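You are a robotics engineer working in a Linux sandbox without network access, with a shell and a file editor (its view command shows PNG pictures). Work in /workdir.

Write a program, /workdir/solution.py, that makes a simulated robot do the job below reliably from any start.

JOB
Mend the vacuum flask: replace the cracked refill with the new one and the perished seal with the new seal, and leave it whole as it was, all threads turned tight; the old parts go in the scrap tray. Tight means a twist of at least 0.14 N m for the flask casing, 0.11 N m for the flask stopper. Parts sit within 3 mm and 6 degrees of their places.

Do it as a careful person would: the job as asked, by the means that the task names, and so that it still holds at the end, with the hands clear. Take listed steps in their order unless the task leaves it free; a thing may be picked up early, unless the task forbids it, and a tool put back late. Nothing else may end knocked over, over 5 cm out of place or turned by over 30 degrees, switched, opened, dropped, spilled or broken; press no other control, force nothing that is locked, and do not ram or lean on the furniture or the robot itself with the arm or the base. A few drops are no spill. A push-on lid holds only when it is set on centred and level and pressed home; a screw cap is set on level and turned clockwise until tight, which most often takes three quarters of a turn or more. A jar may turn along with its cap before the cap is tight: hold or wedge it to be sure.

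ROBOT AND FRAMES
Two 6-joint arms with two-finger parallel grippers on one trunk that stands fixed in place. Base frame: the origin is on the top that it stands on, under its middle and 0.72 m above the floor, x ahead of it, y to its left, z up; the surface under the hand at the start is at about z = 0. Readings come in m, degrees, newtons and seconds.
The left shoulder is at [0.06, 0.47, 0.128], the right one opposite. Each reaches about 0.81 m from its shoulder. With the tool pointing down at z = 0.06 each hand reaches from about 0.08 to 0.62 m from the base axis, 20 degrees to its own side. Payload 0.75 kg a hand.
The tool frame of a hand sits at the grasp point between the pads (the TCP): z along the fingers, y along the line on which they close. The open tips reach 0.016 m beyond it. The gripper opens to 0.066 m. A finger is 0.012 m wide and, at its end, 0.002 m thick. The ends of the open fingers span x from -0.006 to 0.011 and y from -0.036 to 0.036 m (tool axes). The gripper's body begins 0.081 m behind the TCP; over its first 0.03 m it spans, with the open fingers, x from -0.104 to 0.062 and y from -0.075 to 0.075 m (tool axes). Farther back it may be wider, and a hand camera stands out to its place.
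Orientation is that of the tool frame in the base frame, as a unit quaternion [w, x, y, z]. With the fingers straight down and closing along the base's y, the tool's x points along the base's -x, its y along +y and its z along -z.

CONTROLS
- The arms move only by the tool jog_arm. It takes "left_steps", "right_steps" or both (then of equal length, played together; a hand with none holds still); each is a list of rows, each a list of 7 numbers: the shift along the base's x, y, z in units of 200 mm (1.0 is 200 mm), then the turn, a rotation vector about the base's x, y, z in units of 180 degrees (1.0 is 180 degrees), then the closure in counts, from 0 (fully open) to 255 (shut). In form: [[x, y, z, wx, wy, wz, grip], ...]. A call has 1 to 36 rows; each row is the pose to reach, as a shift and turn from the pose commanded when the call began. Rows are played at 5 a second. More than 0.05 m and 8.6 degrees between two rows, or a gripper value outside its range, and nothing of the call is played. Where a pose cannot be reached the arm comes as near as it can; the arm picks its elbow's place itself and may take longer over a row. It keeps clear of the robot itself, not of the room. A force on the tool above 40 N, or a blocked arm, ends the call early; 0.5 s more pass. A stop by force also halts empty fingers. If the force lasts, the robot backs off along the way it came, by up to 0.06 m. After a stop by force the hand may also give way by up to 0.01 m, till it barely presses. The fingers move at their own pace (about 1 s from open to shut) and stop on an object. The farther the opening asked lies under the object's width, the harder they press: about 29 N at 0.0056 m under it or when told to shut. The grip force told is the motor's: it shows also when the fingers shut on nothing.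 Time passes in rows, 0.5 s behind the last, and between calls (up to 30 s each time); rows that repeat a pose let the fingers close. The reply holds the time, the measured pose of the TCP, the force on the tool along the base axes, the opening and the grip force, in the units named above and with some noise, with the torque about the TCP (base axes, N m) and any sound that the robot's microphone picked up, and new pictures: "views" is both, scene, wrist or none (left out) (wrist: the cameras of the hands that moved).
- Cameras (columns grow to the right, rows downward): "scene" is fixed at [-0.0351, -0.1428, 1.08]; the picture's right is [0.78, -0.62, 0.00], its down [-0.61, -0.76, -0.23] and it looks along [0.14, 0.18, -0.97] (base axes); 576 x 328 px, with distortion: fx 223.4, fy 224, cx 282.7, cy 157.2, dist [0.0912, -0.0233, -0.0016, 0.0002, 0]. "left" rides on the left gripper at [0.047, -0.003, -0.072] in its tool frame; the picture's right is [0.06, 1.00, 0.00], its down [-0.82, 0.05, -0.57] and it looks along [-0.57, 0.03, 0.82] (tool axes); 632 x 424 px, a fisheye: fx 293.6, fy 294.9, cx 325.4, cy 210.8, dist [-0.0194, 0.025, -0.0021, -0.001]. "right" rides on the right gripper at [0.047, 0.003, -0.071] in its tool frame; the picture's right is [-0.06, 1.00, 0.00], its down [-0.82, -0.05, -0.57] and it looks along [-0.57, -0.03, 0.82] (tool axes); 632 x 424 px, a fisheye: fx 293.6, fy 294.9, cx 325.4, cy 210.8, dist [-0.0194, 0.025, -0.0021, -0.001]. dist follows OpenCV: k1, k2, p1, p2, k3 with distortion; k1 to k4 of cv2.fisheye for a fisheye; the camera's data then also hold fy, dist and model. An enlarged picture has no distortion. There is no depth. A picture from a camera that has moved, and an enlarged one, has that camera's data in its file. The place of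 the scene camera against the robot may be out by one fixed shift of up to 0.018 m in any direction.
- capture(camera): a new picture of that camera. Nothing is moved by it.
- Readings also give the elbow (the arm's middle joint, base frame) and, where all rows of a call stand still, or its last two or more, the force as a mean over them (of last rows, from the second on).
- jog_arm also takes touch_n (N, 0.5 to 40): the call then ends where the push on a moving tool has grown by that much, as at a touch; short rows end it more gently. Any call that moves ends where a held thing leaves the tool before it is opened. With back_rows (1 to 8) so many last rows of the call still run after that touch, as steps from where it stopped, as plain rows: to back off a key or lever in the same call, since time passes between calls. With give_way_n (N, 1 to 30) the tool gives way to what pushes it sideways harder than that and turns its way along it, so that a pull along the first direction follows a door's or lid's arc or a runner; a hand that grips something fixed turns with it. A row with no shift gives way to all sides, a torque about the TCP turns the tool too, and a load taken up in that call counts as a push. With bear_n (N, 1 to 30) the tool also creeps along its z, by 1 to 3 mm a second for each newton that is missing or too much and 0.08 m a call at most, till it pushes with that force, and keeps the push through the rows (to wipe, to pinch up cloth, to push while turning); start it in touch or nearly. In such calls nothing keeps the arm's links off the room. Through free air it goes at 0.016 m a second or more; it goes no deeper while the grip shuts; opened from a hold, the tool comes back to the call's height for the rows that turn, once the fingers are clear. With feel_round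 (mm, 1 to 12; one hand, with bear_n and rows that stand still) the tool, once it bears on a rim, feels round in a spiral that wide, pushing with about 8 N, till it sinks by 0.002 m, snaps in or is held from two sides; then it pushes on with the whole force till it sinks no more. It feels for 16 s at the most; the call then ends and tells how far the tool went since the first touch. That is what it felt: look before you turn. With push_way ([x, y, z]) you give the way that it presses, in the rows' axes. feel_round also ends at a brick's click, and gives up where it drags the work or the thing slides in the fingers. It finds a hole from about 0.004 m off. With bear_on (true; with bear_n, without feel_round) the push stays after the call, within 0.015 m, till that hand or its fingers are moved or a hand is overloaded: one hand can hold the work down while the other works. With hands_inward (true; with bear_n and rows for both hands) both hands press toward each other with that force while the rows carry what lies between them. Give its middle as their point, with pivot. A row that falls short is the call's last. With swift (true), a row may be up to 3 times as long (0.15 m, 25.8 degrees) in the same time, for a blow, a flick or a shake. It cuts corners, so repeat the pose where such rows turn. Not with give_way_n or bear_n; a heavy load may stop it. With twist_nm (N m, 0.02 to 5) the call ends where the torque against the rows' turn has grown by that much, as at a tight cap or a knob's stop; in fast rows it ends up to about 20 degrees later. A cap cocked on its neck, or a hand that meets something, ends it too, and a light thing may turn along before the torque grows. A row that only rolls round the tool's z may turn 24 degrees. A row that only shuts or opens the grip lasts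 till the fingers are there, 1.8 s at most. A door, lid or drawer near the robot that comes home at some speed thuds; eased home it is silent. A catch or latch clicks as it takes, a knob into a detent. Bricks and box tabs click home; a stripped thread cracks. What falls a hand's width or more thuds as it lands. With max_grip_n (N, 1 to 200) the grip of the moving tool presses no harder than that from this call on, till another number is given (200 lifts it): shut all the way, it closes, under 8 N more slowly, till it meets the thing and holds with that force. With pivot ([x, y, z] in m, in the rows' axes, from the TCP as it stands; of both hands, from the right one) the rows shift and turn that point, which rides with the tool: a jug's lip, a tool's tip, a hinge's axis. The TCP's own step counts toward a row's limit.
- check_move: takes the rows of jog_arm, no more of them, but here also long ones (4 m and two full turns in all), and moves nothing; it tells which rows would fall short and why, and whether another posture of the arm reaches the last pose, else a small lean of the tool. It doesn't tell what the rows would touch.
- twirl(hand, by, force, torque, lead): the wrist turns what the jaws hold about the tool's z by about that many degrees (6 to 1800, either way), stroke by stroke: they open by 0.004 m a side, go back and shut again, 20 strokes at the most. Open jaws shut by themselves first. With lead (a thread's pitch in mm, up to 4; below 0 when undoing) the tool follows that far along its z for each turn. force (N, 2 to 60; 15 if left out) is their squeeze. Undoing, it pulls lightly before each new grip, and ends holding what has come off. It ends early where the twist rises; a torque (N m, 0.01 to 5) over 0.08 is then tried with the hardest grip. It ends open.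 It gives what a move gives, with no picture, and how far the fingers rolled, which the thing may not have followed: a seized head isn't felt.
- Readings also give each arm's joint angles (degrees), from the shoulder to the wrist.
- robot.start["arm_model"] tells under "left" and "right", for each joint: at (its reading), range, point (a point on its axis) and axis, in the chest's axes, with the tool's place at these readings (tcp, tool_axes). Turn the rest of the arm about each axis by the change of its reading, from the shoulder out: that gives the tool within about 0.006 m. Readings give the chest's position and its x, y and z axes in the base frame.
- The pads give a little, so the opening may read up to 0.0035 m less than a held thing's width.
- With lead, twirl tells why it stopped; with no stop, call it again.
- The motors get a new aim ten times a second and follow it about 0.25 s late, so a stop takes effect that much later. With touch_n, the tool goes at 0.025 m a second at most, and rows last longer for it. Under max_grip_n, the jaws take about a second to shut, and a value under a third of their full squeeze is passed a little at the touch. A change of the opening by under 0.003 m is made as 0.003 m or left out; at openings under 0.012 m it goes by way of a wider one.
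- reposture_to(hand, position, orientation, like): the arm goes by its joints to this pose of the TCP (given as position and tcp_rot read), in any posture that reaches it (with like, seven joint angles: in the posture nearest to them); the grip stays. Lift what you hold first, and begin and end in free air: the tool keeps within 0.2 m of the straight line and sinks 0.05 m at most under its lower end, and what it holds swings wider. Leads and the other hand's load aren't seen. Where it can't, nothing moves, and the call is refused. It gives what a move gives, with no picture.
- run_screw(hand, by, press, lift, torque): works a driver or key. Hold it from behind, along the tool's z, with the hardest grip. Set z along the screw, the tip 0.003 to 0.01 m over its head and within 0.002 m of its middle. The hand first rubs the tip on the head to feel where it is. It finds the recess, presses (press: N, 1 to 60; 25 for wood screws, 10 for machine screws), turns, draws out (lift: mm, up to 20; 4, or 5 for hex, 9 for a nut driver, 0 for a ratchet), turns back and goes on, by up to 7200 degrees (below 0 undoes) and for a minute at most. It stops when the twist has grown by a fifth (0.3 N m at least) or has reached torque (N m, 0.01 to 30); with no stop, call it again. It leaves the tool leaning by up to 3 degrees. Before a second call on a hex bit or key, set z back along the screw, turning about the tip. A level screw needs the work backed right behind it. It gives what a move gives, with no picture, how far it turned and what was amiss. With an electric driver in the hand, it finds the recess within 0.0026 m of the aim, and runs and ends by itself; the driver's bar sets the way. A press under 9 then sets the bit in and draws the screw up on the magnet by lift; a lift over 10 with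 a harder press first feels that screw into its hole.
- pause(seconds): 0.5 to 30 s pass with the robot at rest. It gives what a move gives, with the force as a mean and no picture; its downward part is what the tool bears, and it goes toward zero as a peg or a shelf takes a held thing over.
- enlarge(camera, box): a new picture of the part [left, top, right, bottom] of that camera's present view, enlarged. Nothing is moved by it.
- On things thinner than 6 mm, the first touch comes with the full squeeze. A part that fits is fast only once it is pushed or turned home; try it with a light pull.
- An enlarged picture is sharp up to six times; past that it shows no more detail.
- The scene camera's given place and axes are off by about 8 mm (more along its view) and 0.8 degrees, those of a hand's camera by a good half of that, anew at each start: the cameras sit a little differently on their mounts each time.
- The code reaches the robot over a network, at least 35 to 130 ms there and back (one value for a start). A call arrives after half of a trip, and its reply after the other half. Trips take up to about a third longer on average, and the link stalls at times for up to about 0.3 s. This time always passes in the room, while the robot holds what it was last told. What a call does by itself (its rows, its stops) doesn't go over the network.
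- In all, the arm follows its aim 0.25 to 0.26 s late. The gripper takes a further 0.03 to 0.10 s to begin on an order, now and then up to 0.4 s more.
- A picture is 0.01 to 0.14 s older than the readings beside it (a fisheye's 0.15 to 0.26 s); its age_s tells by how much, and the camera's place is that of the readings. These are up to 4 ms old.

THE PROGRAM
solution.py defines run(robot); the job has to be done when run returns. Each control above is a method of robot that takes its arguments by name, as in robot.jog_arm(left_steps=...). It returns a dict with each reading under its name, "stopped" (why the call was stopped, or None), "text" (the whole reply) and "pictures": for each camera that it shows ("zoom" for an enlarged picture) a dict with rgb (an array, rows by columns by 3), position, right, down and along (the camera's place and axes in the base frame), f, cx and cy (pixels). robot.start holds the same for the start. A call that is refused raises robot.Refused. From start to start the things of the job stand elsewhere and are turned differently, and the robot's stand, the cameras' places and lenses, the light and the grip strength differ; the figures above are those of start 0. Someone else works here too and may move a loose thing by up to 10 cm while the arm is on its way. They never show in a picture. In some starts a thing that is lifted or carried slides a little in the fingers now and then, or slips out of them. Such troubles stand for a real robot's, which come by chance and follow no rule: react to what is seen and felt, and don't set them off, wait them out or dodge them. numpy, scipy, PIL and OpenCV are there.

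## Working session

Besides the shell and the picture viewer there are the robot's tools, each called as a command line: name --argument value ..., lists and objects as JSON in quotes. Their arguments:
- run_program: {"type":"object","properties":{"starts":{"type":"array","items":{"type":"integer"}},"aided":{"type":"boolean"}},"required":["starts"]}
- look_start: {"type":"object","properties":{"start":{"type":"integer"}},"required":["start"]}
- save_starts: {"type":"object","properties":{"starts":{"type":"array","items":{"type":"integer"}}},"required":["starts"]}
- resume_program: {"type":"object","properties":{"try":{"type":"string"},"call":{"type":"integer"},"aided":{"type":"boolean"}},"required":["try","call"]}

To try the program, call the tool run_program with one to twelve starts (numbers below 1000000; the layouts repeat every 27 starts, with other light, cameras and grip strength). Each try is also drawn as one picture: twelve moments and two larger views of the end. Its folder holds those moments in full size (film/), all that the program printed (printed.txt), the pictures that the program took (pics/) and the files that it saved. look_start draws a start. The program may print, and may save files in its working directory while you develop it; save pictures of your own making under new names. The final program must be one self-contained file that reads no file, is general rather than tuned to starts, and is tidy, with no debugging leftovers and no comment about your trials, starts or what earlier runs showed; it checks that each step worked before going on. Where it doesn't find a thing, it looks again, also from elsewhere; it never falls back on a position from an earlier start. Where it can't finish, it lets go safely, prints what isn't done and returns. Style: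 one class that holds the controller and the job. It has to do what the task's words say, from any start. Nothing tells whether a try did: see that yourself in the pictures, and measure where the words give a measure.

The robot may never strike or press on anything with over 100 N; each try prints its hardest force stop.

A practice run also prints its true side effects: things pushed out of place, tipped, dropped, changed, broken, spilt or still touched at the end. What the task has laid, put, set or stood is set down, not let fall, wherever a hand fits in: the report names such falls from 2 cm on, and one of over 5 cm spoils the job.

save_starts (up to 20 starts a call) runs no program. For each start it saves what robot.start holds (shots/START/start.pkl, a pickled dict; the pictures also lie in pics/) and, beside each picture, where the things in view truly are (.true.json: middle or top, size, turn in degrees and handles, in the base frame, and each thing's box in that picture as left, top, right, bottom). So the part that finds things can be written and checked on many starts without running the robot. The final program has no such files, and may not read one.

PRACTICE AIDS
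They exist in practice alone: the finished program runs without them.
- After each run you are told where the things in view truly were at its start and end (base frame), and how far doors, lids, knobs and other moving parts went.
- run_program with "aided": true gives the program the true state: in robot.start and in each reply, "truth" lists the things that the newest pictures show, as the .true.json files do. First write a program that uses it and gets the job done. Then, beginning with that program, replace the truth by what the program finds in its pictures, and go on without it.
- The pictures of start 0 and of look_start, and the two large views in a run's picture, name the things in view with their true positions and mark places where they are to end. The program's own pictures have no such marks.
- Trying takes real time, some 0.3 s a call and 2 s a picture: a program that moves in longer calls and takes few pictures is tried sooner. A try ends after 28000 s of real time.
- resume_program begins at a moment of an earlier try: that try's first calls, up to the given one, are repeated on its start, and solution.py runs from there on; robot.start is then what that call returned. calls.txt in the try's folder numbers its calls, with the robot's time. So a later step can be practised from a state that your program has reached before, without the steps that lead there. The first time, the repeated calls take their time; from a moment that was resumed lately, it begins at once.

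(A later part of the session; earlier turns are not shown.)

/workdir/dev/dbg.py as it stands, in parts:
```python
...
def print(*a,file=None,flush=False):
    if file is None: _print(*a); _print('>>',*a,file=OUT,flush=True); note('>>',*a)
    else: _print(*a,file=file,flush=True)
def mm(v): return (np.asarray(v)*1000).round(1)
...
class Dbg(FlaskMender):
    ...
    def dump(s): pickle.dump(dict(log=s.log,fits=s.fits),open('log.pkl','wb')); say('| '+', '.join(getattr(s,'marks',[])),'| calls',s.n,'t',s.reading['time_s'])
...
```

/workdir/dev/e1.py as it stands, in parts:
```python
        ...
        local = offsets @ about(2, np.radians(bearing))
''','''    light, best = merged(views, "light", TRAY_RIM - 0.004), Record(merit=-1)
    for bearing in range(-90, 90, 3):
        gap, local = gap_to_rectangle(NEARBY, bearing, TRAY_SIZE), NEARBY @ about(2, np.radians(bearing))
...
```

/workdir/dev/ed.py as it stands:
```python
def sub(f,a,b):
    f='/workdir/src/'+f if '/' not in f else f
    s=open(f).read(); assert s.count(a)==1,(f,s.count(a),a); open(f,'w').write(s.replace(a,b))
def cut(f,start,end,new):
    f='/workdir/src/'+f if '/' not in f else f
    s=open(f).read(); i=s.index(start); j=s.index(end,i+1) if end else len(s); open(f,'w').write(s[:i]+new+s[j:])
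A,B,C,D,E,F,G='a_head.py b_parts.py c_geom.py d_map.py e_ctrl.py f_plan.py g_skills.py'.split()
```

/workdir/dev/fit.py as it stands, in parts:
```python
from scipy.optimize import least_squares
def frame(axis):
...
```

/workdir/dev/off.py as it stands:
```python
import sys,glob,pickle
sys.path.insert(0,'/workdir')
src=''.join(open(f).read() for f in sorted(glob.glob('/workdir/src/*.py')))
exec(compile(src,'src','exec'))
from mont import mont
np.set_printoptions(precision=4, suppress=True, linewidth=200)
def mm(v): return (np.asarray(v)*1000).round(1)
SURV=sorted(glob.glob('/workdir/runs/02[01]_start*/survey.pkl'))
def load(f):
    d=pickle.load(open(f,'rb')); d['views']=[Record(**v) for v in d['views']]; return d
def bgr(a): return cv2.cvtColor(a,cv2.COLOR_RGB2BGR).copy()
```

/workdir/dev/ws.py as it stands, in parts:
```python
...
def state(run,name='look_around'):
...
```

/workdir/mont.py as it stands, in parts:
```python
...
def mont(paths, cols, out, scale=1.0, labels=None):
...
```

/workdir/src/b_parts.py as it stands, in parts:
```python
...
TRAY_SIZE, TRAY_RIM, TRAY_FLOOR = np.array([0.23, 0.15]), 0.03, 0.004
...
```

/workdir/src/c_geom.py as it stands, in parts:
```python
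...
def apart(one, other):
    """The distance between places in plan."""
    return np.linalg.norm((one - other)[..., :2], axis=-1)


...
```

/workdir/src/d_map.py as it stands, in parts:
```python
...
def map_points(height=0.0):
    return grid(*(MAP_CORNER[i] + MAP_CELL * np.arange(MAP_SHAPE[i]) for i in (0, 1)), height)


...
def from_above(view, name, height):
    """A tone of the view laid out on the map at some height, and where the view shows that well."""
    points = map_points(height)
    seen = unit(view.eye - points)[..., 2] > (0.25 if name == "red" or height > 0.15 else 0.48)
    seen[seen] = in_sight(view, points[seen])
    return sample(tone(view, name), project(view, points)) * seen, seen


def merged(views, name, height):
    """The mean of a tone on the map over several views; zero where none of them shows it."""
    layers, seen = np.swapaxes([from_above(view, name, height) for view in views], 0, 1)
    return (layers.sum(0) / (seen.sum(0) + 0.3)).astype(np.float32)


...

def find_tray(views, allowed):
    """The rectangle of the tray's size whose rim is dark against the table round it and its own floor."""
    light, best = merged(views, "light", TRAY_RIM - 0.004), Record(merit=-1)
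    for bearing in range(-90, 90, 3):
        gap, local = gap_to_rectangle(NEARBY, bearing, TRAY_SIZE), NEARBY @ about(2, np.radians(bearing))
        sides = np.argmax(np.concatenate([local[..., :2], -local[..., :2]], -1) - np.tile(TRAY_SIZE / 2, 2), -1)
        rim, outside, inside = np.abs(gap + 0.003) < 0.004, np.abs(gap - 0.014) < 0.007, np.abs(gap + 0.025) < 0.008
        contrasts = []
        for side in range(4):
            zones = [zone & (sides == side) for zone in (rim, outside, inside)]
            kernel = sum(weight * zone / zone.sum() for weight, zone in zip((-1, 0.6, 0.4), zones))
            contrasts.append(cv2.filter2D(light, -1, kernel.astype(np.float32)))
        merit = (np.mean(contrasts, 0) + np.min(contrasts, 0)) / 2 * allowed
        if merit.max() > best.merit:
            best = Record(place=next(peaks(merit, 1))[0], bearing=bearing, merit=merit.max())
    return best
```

```bash
cd /workdir/dev; cat > x44.py <<'E'
from off import *
ims=[]
for run,ns in (('088_start456',(335,345)),('089_start463',(334,343))):
    F=[f for f in pickle.load(open(f'/workdir/runs/{run}/log.pkl','rb'))['fits'] if f['name']=='over' and ns[0]<=f['n']<=ns[1]]
    pickle.dump(F,open(f'/workdir/runs/{run}/round.pkl','wb'))
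    vs=[Record(**f['view']) for f in F]; print([v.table_colour for v in vs])
    ims+=[bgr(v.rgb) for v in vs]
    m=merged(vs,'light',0.026); seen=sum(from_above(v,'light',0.026)[1] for v in vs)>0
    im=np.stack([(m+1)*255]*3,-1).astype(np.uint8); im[~seen]=(120,60,0); ims.append(im)
    t=F[-1]['truth']['scrap tray']; f=find_tray(vs,apart(map_points(),np.array(t['centre']))<0.1); print(t['centre'],t['yaw'],f)
mont(ims,4,'/workdir/v/m.png',0.75)
E
python3 x44.py
```

```text
[array([122., 124., 134.]), array([153.5, 173. , 196. ]), array([115., 125., 144.])]
[0.139, -0.221, 0.015] 127.0 namespace(place=array([ 0.1325, -0.225 ,  0.    ]), bearing=39, merit=np.float32(0.10979509))
[array([102., 124., 143.]), array([104., 121., 140.]), array([ 93., 112., 130.])]
[0.089, 0.186, 0.015] -82.0 namespace(place=array([0.1625, 0.2075, 0.    ]), bearing=6, merit=np.float32(0.124450915))
```

View /workdir/v/m.png

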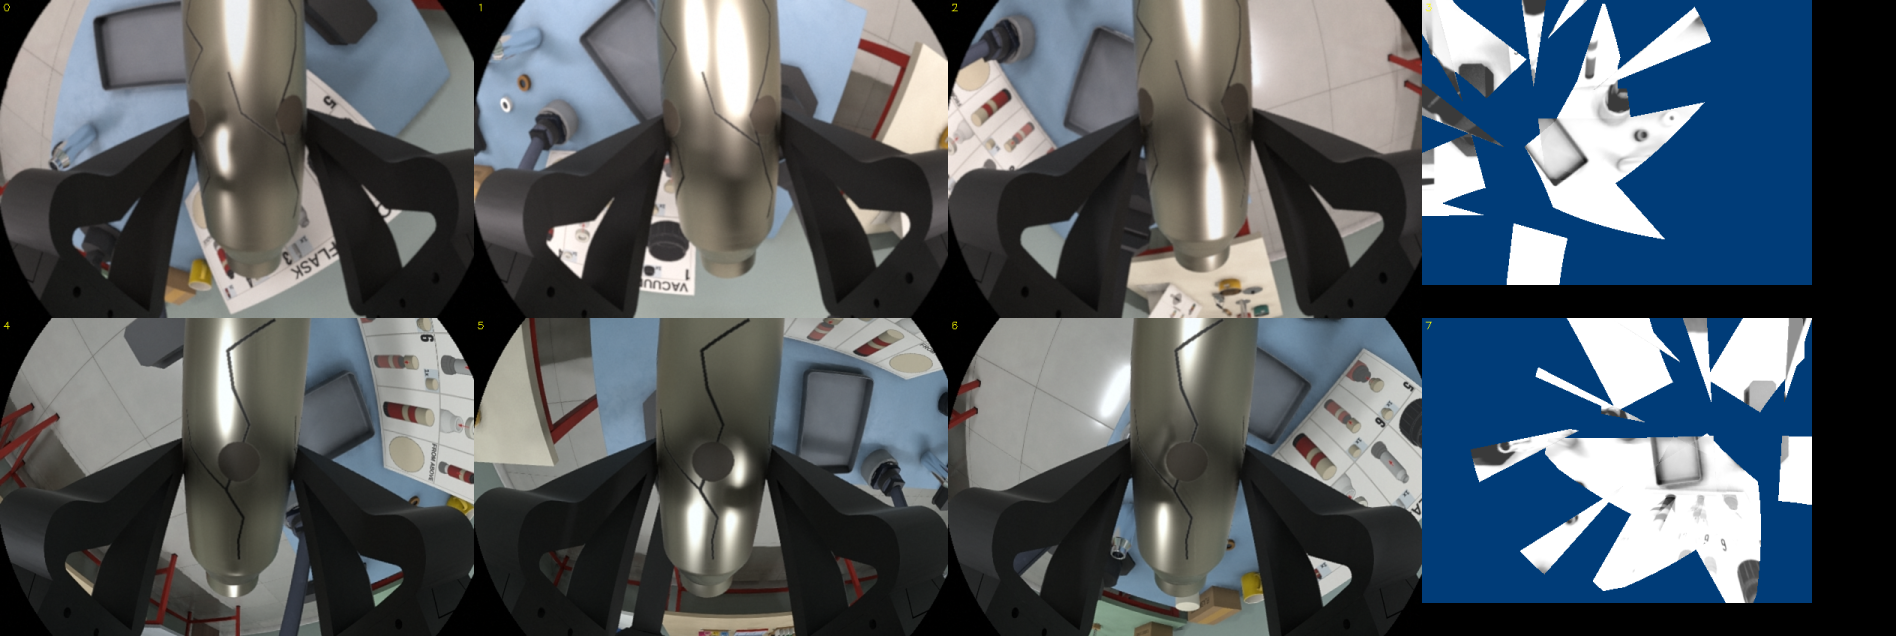

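```bash
cd /workdir/dev; cat > /tmp/e.py <<'E'
from ed import *
sub(D,'''def find_tray(views, allowed):
    """The rectangle of the tray's size whose rim is dark against the table round it and its own floor."""''','''def find_tray(views, allowed, hidden_sides=0):
    """The rectangle of the tray's size whose rim is dark against the table round it and its own floor."""''')
sub(D,"np.min(contrasts, 0)) / 2 * allowed","np.sort(contrasts, 0)[hidden_sides]) / 2 * allowed")
E
python3 -c "exec(open('/tmp/e.py').read())"; cat > x44.py <<'E'
from ws import *
for run,base,nss in (('087_start456','079_start456',[(335,347),(387,399),(501,513)]),('088_start456','079_start456',[(335,345),(387,397)]),('089_start463','079_start463',[(334,343),(388,397),(449,457),(572,581)])):
  A=pickle.load(open(f'/workdir/runs/{run}/log.pkl','rb'))['fits']; s=state(base,'pull_old_seal'); c0=[v.table_colour for v in s.overviews if v.hand.side==s.holder.side][0]
  for ns in nss:
    F=[f for f in A if f['name']=='over' and ns[0]<=f['n']<=ns[1]]; pickle.dump(F,open(f'/workdir/runs/{run}/round{ns[0]}.pkl','wb'))
    vs=[Record(**f['view']) for f in F]; t=F[-1]['truth']['scrap tray']; out=[]
    for mode in (0,1):
        if mode:
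            for v in vs: v.table_colour=c0
        f=find_tray(vs,apart(map_points(),np.array(t['centre']))<0.2,1); out.append(f"merit {f.merit:.2f} err {mm(f.place[:2]-t['centre'][:2])} {(f.bearing-t['yaw'])%180-90}")
    print(run,ns,len(vs),c0,[int(f['view']['table_colour'][2]) for f in F],out)
E
python3 x44.py
```

```text
087_start456 (335, 347) 4 [135. 143. 159.] [180, 184, 172, 179] ['merit 0.08 err [-146.5  111. ] 89.0', 'merit 0.08 err [-146.5  111. ] 89.0']
087_start456 (387, 399) 4 [135. 143. 159.] [199, 182, 185, 185] ['merit 0.09 err [-1.5 -1. ] 2.0', 'merit 0.09 err [-4.  9.] -4.0']
087_start456 (501, 513) 4 [135. 143. 159.] [193, 171, 180, 198] ['merit 0.37 err [0.5 1.5] 2.0', 'merit 0.33 err [-2.   1.5] 2.0']
088_start456 (335, 345) 3 [135. 143. 159.] [134, 196, 144] ['merit 0.19 err [-4.  -1.5] -1.0', 'merit 0.22 err [-4.  -1.5] -1.0']
088_start456 (387, 397) 3 [135. 143. 159.] [148, 195, 161] ['merit 0.18 err [-1.5 -4. ] 5.0', 'merit 0.18 err [-1.5 -4. ] 5.0']
089_start463 (334, 343) 3 [ 96. 111. 125.] [143, 140, 130] ['merit 0.21 err [73.5 19. ] -2.0', 'merit 0.20 err [73.5 19. ] -2.0']
089_start463 (388, 397) 3 [ 96. 111. 125.] [152, 141, 120] ['merit 0.19 err [69. 15.] -5.0', 'merit 0.17 err [69. 15.] -5.0']
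089_start463 (449, 457) 3 [ 96. 111. 125.] [171, 160, 123] ['merit 0.18 err [19.5 54.5] 88.0', 'merit 0.15 err [19.5 57. ] 85.0']
089_start463 (572, 581) 3 [ 96. 111. 125.] [142, 141, 145] ['merit 0.34 err [ 9.  -1.5] -5.0', 'merit 0.34 err [6.5 1. ] -2.0']
```

```bash
cd /workdir/dev; cat > /tmp/e.py <<'E'
from ed import *
sub(D,'''    light, best = merged(views, "light", TRAY_RIM - 0.004), Record(merit=-1)
''','''    # What no view shows is given the nearest tone that one does, so that no false edges arise there.
    unseen = ~np.any([from_above(view, "light", TRAY_RIM - 0.004)[1] for view in views], 0)
    nearest = tuple(distance_transform_edt(unseen, return_distances=False, return_indices=True))
    light, best = merged(views, "light", TRAY_RIM - 0.004)[nearest], Record(merit=-1)
''')
sub(A,"from scipy.optimize","from scipy.ndimage import distance_transform_edt\nfrom scipy.optimize")
E
python3 -c "exec(open('/tmp/e.py').read())"; cat > x44.py <<'E'
from ws import *
import os
for p in sorted(glob.glob('/workdir/runs/*/round[0-9]*.pkl')):
    F=pickle.load(open(p,'rb')); vs=[Record(**f['view']) for f in F]; t=F[-1]['truth']['scrap tray']; out=[]
    for mode in (0,1):
        f=find_tray(vs,apart(map_points(),np.array(t['centre']))<0.2,mode); out.append(f"merit {f.merit:.2f} err {mm(f.place[:2]-t['centre'][:2])} {(f.bearing-t['yaw'])%180-90}")
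    print(p[14:],out)
for r in sorted(glob.glob('/workdir/runs/07[69]_start*')):
    s=state(os.path.basename(r)); f=find_tray(s.overviews,s.off_table>0.05); vs=[v for v in s.overviews if v.hand.side==s.holder.side][:4]; g=find_tray(vs,apart(map_points(),s.tray.place)<0.15,1)
    print(r[-3:],'%.2f %.2f %.2f'%(s.tray.merit,f.merit,g.merit),mm(f.place-s.tray.place)[:2],f.bearing-s.tray.bearing,mm(g.place-s.tray.place)[:2],g.bearing-s.tray.bearing)
E
python3 x44.py
```

```text
087_start456/round335.pkl ['merit 0.06 err [ -4. -14.] -52.0', 'merit 0.11 err [ -4. -14.] -52.0']
087_start456/round387.pkl ['merit 0.07 err [-1.5  1.5] -1.0', 'merit 0.11 err [ -1.5 -13.5] -52.0']
087_start456/round501.pkl ['merit 0.30 err [0.5 4. ] 2.0', 'merit 0.37 err [0.5 1.5] 2.0']
088_start456/round335.pkl ['merit 0.13 err [ 51. -19.] 86.0', 'merit 0.26 err [-6.5 -4. ] 2.0']
088_start456/round387.pkl ['merit 0.13 err [-1.5 -6.5] 2.0', 'merit 0.24 err [-4. -4.] 5.0']
089_start463/round334.pkl ['merit 0.17 err [-11.5  11.5] -2.0', 'merit 0.24 err [-11.5  11.5] -2.0']
089_start463/round388.pkl ['merit 0.14 err [-13.5  10. ] -2.0', 'merit 0.16 err [-13.5   7.5] -5.0']
089_start463/round449.pkl ['merit 0.16 err [-10.5  12. ] -2.0', 'merit 0.20 err [-13.   7.] -5.0']
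089_start463/round572.pkl ['merit 0.29 err [4.  3.5] -2.0', 'merit 0.34 err [ 9.  -1.5] -5.0']
444 0.26 0.33 0.34 [0.  2.5] -3 [0.  2.5] -3
445 0.35 0.35 0.48 [-2.5  7.5] 0 [0.  7.5] 3
446 0.18 0.20 0.43 [0. 5.] 0 [-2.5  0. ] 0
447 0.28 0.23 0.42 [  2.5 -20. ] -6 [ 5. 10.] -6
448 0.27 0.34 0.35 [ 0.  -2.5] -3 [-2.5  2.5] -3
449 0.26 0.31 0.37 [0. 0.] 3 [-2.5  2.5] 3
450 0.13 0.19 0.41 [-17.5  -5. ] 6 [-10.  -32.5] 6
451 0.31 0.35 0.45 [2.5 5. ] 0 [2.5 7.5] 0
452 0.32 0.32 0.54 [-5.  0.] 0 [-2.5  0. ] 0
453 0.24 0.17 0.39 [ 0.  12.5] -3 [  2.5 -20. ] 3
454 0.29 0.36 0.44 [5.  2.5] -6 [ 5.  -2.5] -6
455 0.25 0.28 0.38 [2.5 0. ] 0 [-2.5 -2.5] 3
456 0.16 0.28 0.38 [-2.5  0. ] -3 [ 0. -5.] -3
457 0.27 0.26 0.43 [-2.5  0. ] 0 [-2.5  0. ] 0
458 0.22 0.31 0.38 [5. 5.] 0 [2.5 2.5] 3
459 0.19 0.32 0.55 [-2.5 -2.5] -3 [-5.  0.] -3
460 0.23 0.25 0.36 [0.  2.5] 3 [-5.  22.5] 3
461 0.26 0.24 0.49 [0.  2.5] 0 [0. 5.] 0
462 0.24 0.31 0.40 [2.5 0. ] -6 [5. 5.] -6
463 0.27 0.27 0.38 [0.  2.5] -3 [0.  2.5] -3
464 0.36 0.40 0.48 [-5.  0.] 0 [-5.  0.] 0
465 0.23 0.28 0.38 [-12.5  -7.5] 3 [  2.5 -15. ] 3
466 0.15 0.27 0.36 [ 0.  -2.5] 3 [ 0. -5.] 3
467 0.18 0.17 0.36 [ 5. -5.] -9 [ 15.  -22.5] 0
```

```bash
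cd /workdir; wc -l src/*.py; cat src/d_map.py
```

```text
    56 src/a_head.py
    88 src/b_parts.py
   324 src/c_geom.py
   127 src/d_map.py
   644 src/e_ctrl.py
   126 src/f_plan.py
   706 src/g_skills.py
  2071 total


# ---- Maps of the table ----

NEARBY = grid(*[np.arange(-64, 65) * MAP_CELL] * 2)


def map_points(height=0.0):
    return grid(*(MAP_CORNER[i] + MAP_CELL * np.arange(MAP_SHAPE[i]) for i in (0, 1)), height)


def on_map(values, points):
    cells = np.rint(np.nan_to_num(points[..., :2] - MAP_CORNER) / MAP_CELL).astype(int)
    cells = np.clip(cells, 0, np.array(MAP_SHAPE) - 1)
    return values[cells[..., 0], cells[..., 1]]


def ring_kernel(inner, outer):
    steps = np.arange(-int(outer / MAP_CELL) - 1, int(outer / MAP_CELL) + 2) * MAP_CELL
    radius = np.hypot(steps, steps[:, None])
    weights = np.clip(np.minimum(radius - inner if inner else 1, outer - radius) / MAP_CELL + 0.5, 0, 1)
    return (weights / weights.sum()).astype(np.float32)


def ring_mean(values, inner, outer):
    return cv2.filter2D(values.astype(np.float32), -1, ring_kernel(inner, outer))


def usual_colour(views, points):
    colours = [sample(view.rgb, project(view, points[None]))[0, in_sight(view, points)] for view in views]
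    return np.median(np.vstack(colours), 0)


def tone(view, name):
    """One quality of each pixel, judged against the colour of the table."""
    relative = np.log((cv2.GaussianBlur(view.rgb.astype(np.float32), (0, 0), 0.7) + 4) / (view.table_colour + 4))
    light = relative.mean(-1)
    if name == "not table":
        return 1 - tone(view, "table")
    if name == "table":
        red, green, blue = np.moveaxis(cv2.GaussianBlur(relative - light[..., None], (0, 0), 1.5), -1, 0)
        alike = (blue - red > -0.12) & (np.abs(green) < 0.07) & (light > -0.75) & (light < 0.35)
        return cv2.erode(alike.astype(np.float32), np.ones((3, 3)))
    return {"light": np.clip(light, -1, 0), "pale": np.clip(2 * relative[..., 0], 0, 1),
            "warm": np.clip(relative[..., 0] - relative[..., 2], 0, 1),
            "brown": np.clip(2 * (relative[..., 0] - relative[..., 2] - 0.45), 0, 1),
            "red": np.clip(2 * (relative[..., 0] - relative[..., 1] - 0.5), 0, 1)}[name].astype(np.float32)


def from_above(view, name, height):
    """A tone of the view laid out on the map at some height, and where the view shows that well."""
    points = map_points(height)
    seen = unit(view.eye - points)[..., 2] > (0.25 if name == "red" or height > 0.15 else 0.48)
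    seen[seen] = in_sight(view, points[seen])
    return sample(tone(view, name), project(view, points)) * seen, seen


def merged(views, name, height):
    """The mean of a tone on the map over several views; zero where none of them shows it."""
    layers, seen = np.swapaxes([from_above(view, name, height) for view in views], 0, 1)
    return (layers.sum(0) / (seen.sum(0) + 0.3)).astype(np.float32)


def likeness(views, shape):
    """For each place on the map, how much the views agree that such a part stands there."""
    votes, counts = np.zeros((2, len(shape.marks)) + MAP_SHAPE)
    for view in views:
        layers = {key: from_above(view, *key) for key in {mark[:2] for mark in shape.marks}}
        for k, (name, height, *rings) in enumerate(shape.marks):
            values, seen = layers[name, height]
            shown = [ring_mean(seen, *ring) for ring in rings]
            more, less = (ring_mean(values, *ring) / (share + 1e-6) for ring, share in zip(rings, shown))
            usable = np.minimum(*shown) > 0.6
            votes[k] += usable * np.clip(more - less, -0.1, 0.6)
            counts[k] += usable
    return (votes / (counts + 2)).min(0)


def peaks(values, count):
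    """The places of the highest few hills on a map, the highest first."""
    values, points = values.copy(), map_points()
    for _ in range(count):
        cell = np.unravel_index(values.argmax(), MAP_SHAPE)
        yield points[cell], values[cell]
        values[np.linalg.norm(points - points[cell], axis=-1) < 0.05] = -1


def gap_to_rectangle(points, bearing, size):
    """The distance of points in plan from the edge of a rectangle about the origin; below zero inside it."""
    local = np.abs(points @ about(2, np.radians(bearing)))[..., :2] - np.asarray(size) / 2
    return np.linalg.norm(np.maximum(local, 0), axis=-1) + np.minimum(local.max(-1), 0)


def gap_to_tray(tray, points):
    return gap_to_rectangle(points - tray.place, tray.bearing, TRAY_SIZE)


def rectangles(values, size, bearings):
    """For each bearing and place, how much higher the values are within a rectangle than just round it."""
    merits = []
    for bearing in bearings:
        gap = gap_to_rectangle(NEARBY, bearing, size)
        inside, outside = gap < 0, (gap > 0.003) & (gap < 0.02)
        kernel = inside / inside.sum() - outside / outside.sum()
        merits.append(cv2.filter2D(values, -1, kernel.astype(np.float32)))
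    return np.array(merits)


def find_tray(views, allowed, hidden_sides=0):
    """The rectangle of the tray's size whose rim is dark against the table round it and its own floor."""
    # What no view shows is given the nearest tone that one does, so that no false edges arise there.
    unseen = ~np.any([from_above(view, "light", TRAY_RIM - 0.004)[1] for view in views], 0)
    nearest = tuple(distance_transform_edt(unseen, return_distances=False, return_indices=True))
    light, best = merged(views, "light", TRAY_RIM - 0.004)[nearest], Record(merit=-1)
    for bearing in range(-90, 90, 3):
        gap, local = gap_to_rectangle(NEARBY, bearing, TRAY_SIZE), NEARBY @ about(2, np.radians(bearing))
        sides = np.argmax(np.concatenate([local[..., :2], -local[..., :2]], -1) - np.tile(TRAY_SIZE / 2, 2), -1)
        rim, outside, inside = np.abs(gap + 0.003) < 0.004, np.abs(gap - 0.014) < 0.007, np.abs(gap + 0.025) < 0.008
        contrasts = []
        for side in range(4):
            zones = [zone & (sides == side) for zone in (rim, outside, inside)]
            kernel = sum(weight * zone / zone.sum() for weight, zone in zip((-1, 0.6, 0.4), zones))
            contrasts.append(cv2.filter2D(light, -1, kernel.astype(np.float32)))
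        merit = (np.mean(contrasts, 0) + np.sort(contrasts, 0)[hidden_sides]) / 2 * allowed
        if merit.max() > best.merit:
            best = Record(place=next(peaks(merit, 1))[0], bearing=bearing, merit=merit.max())
    return best
```

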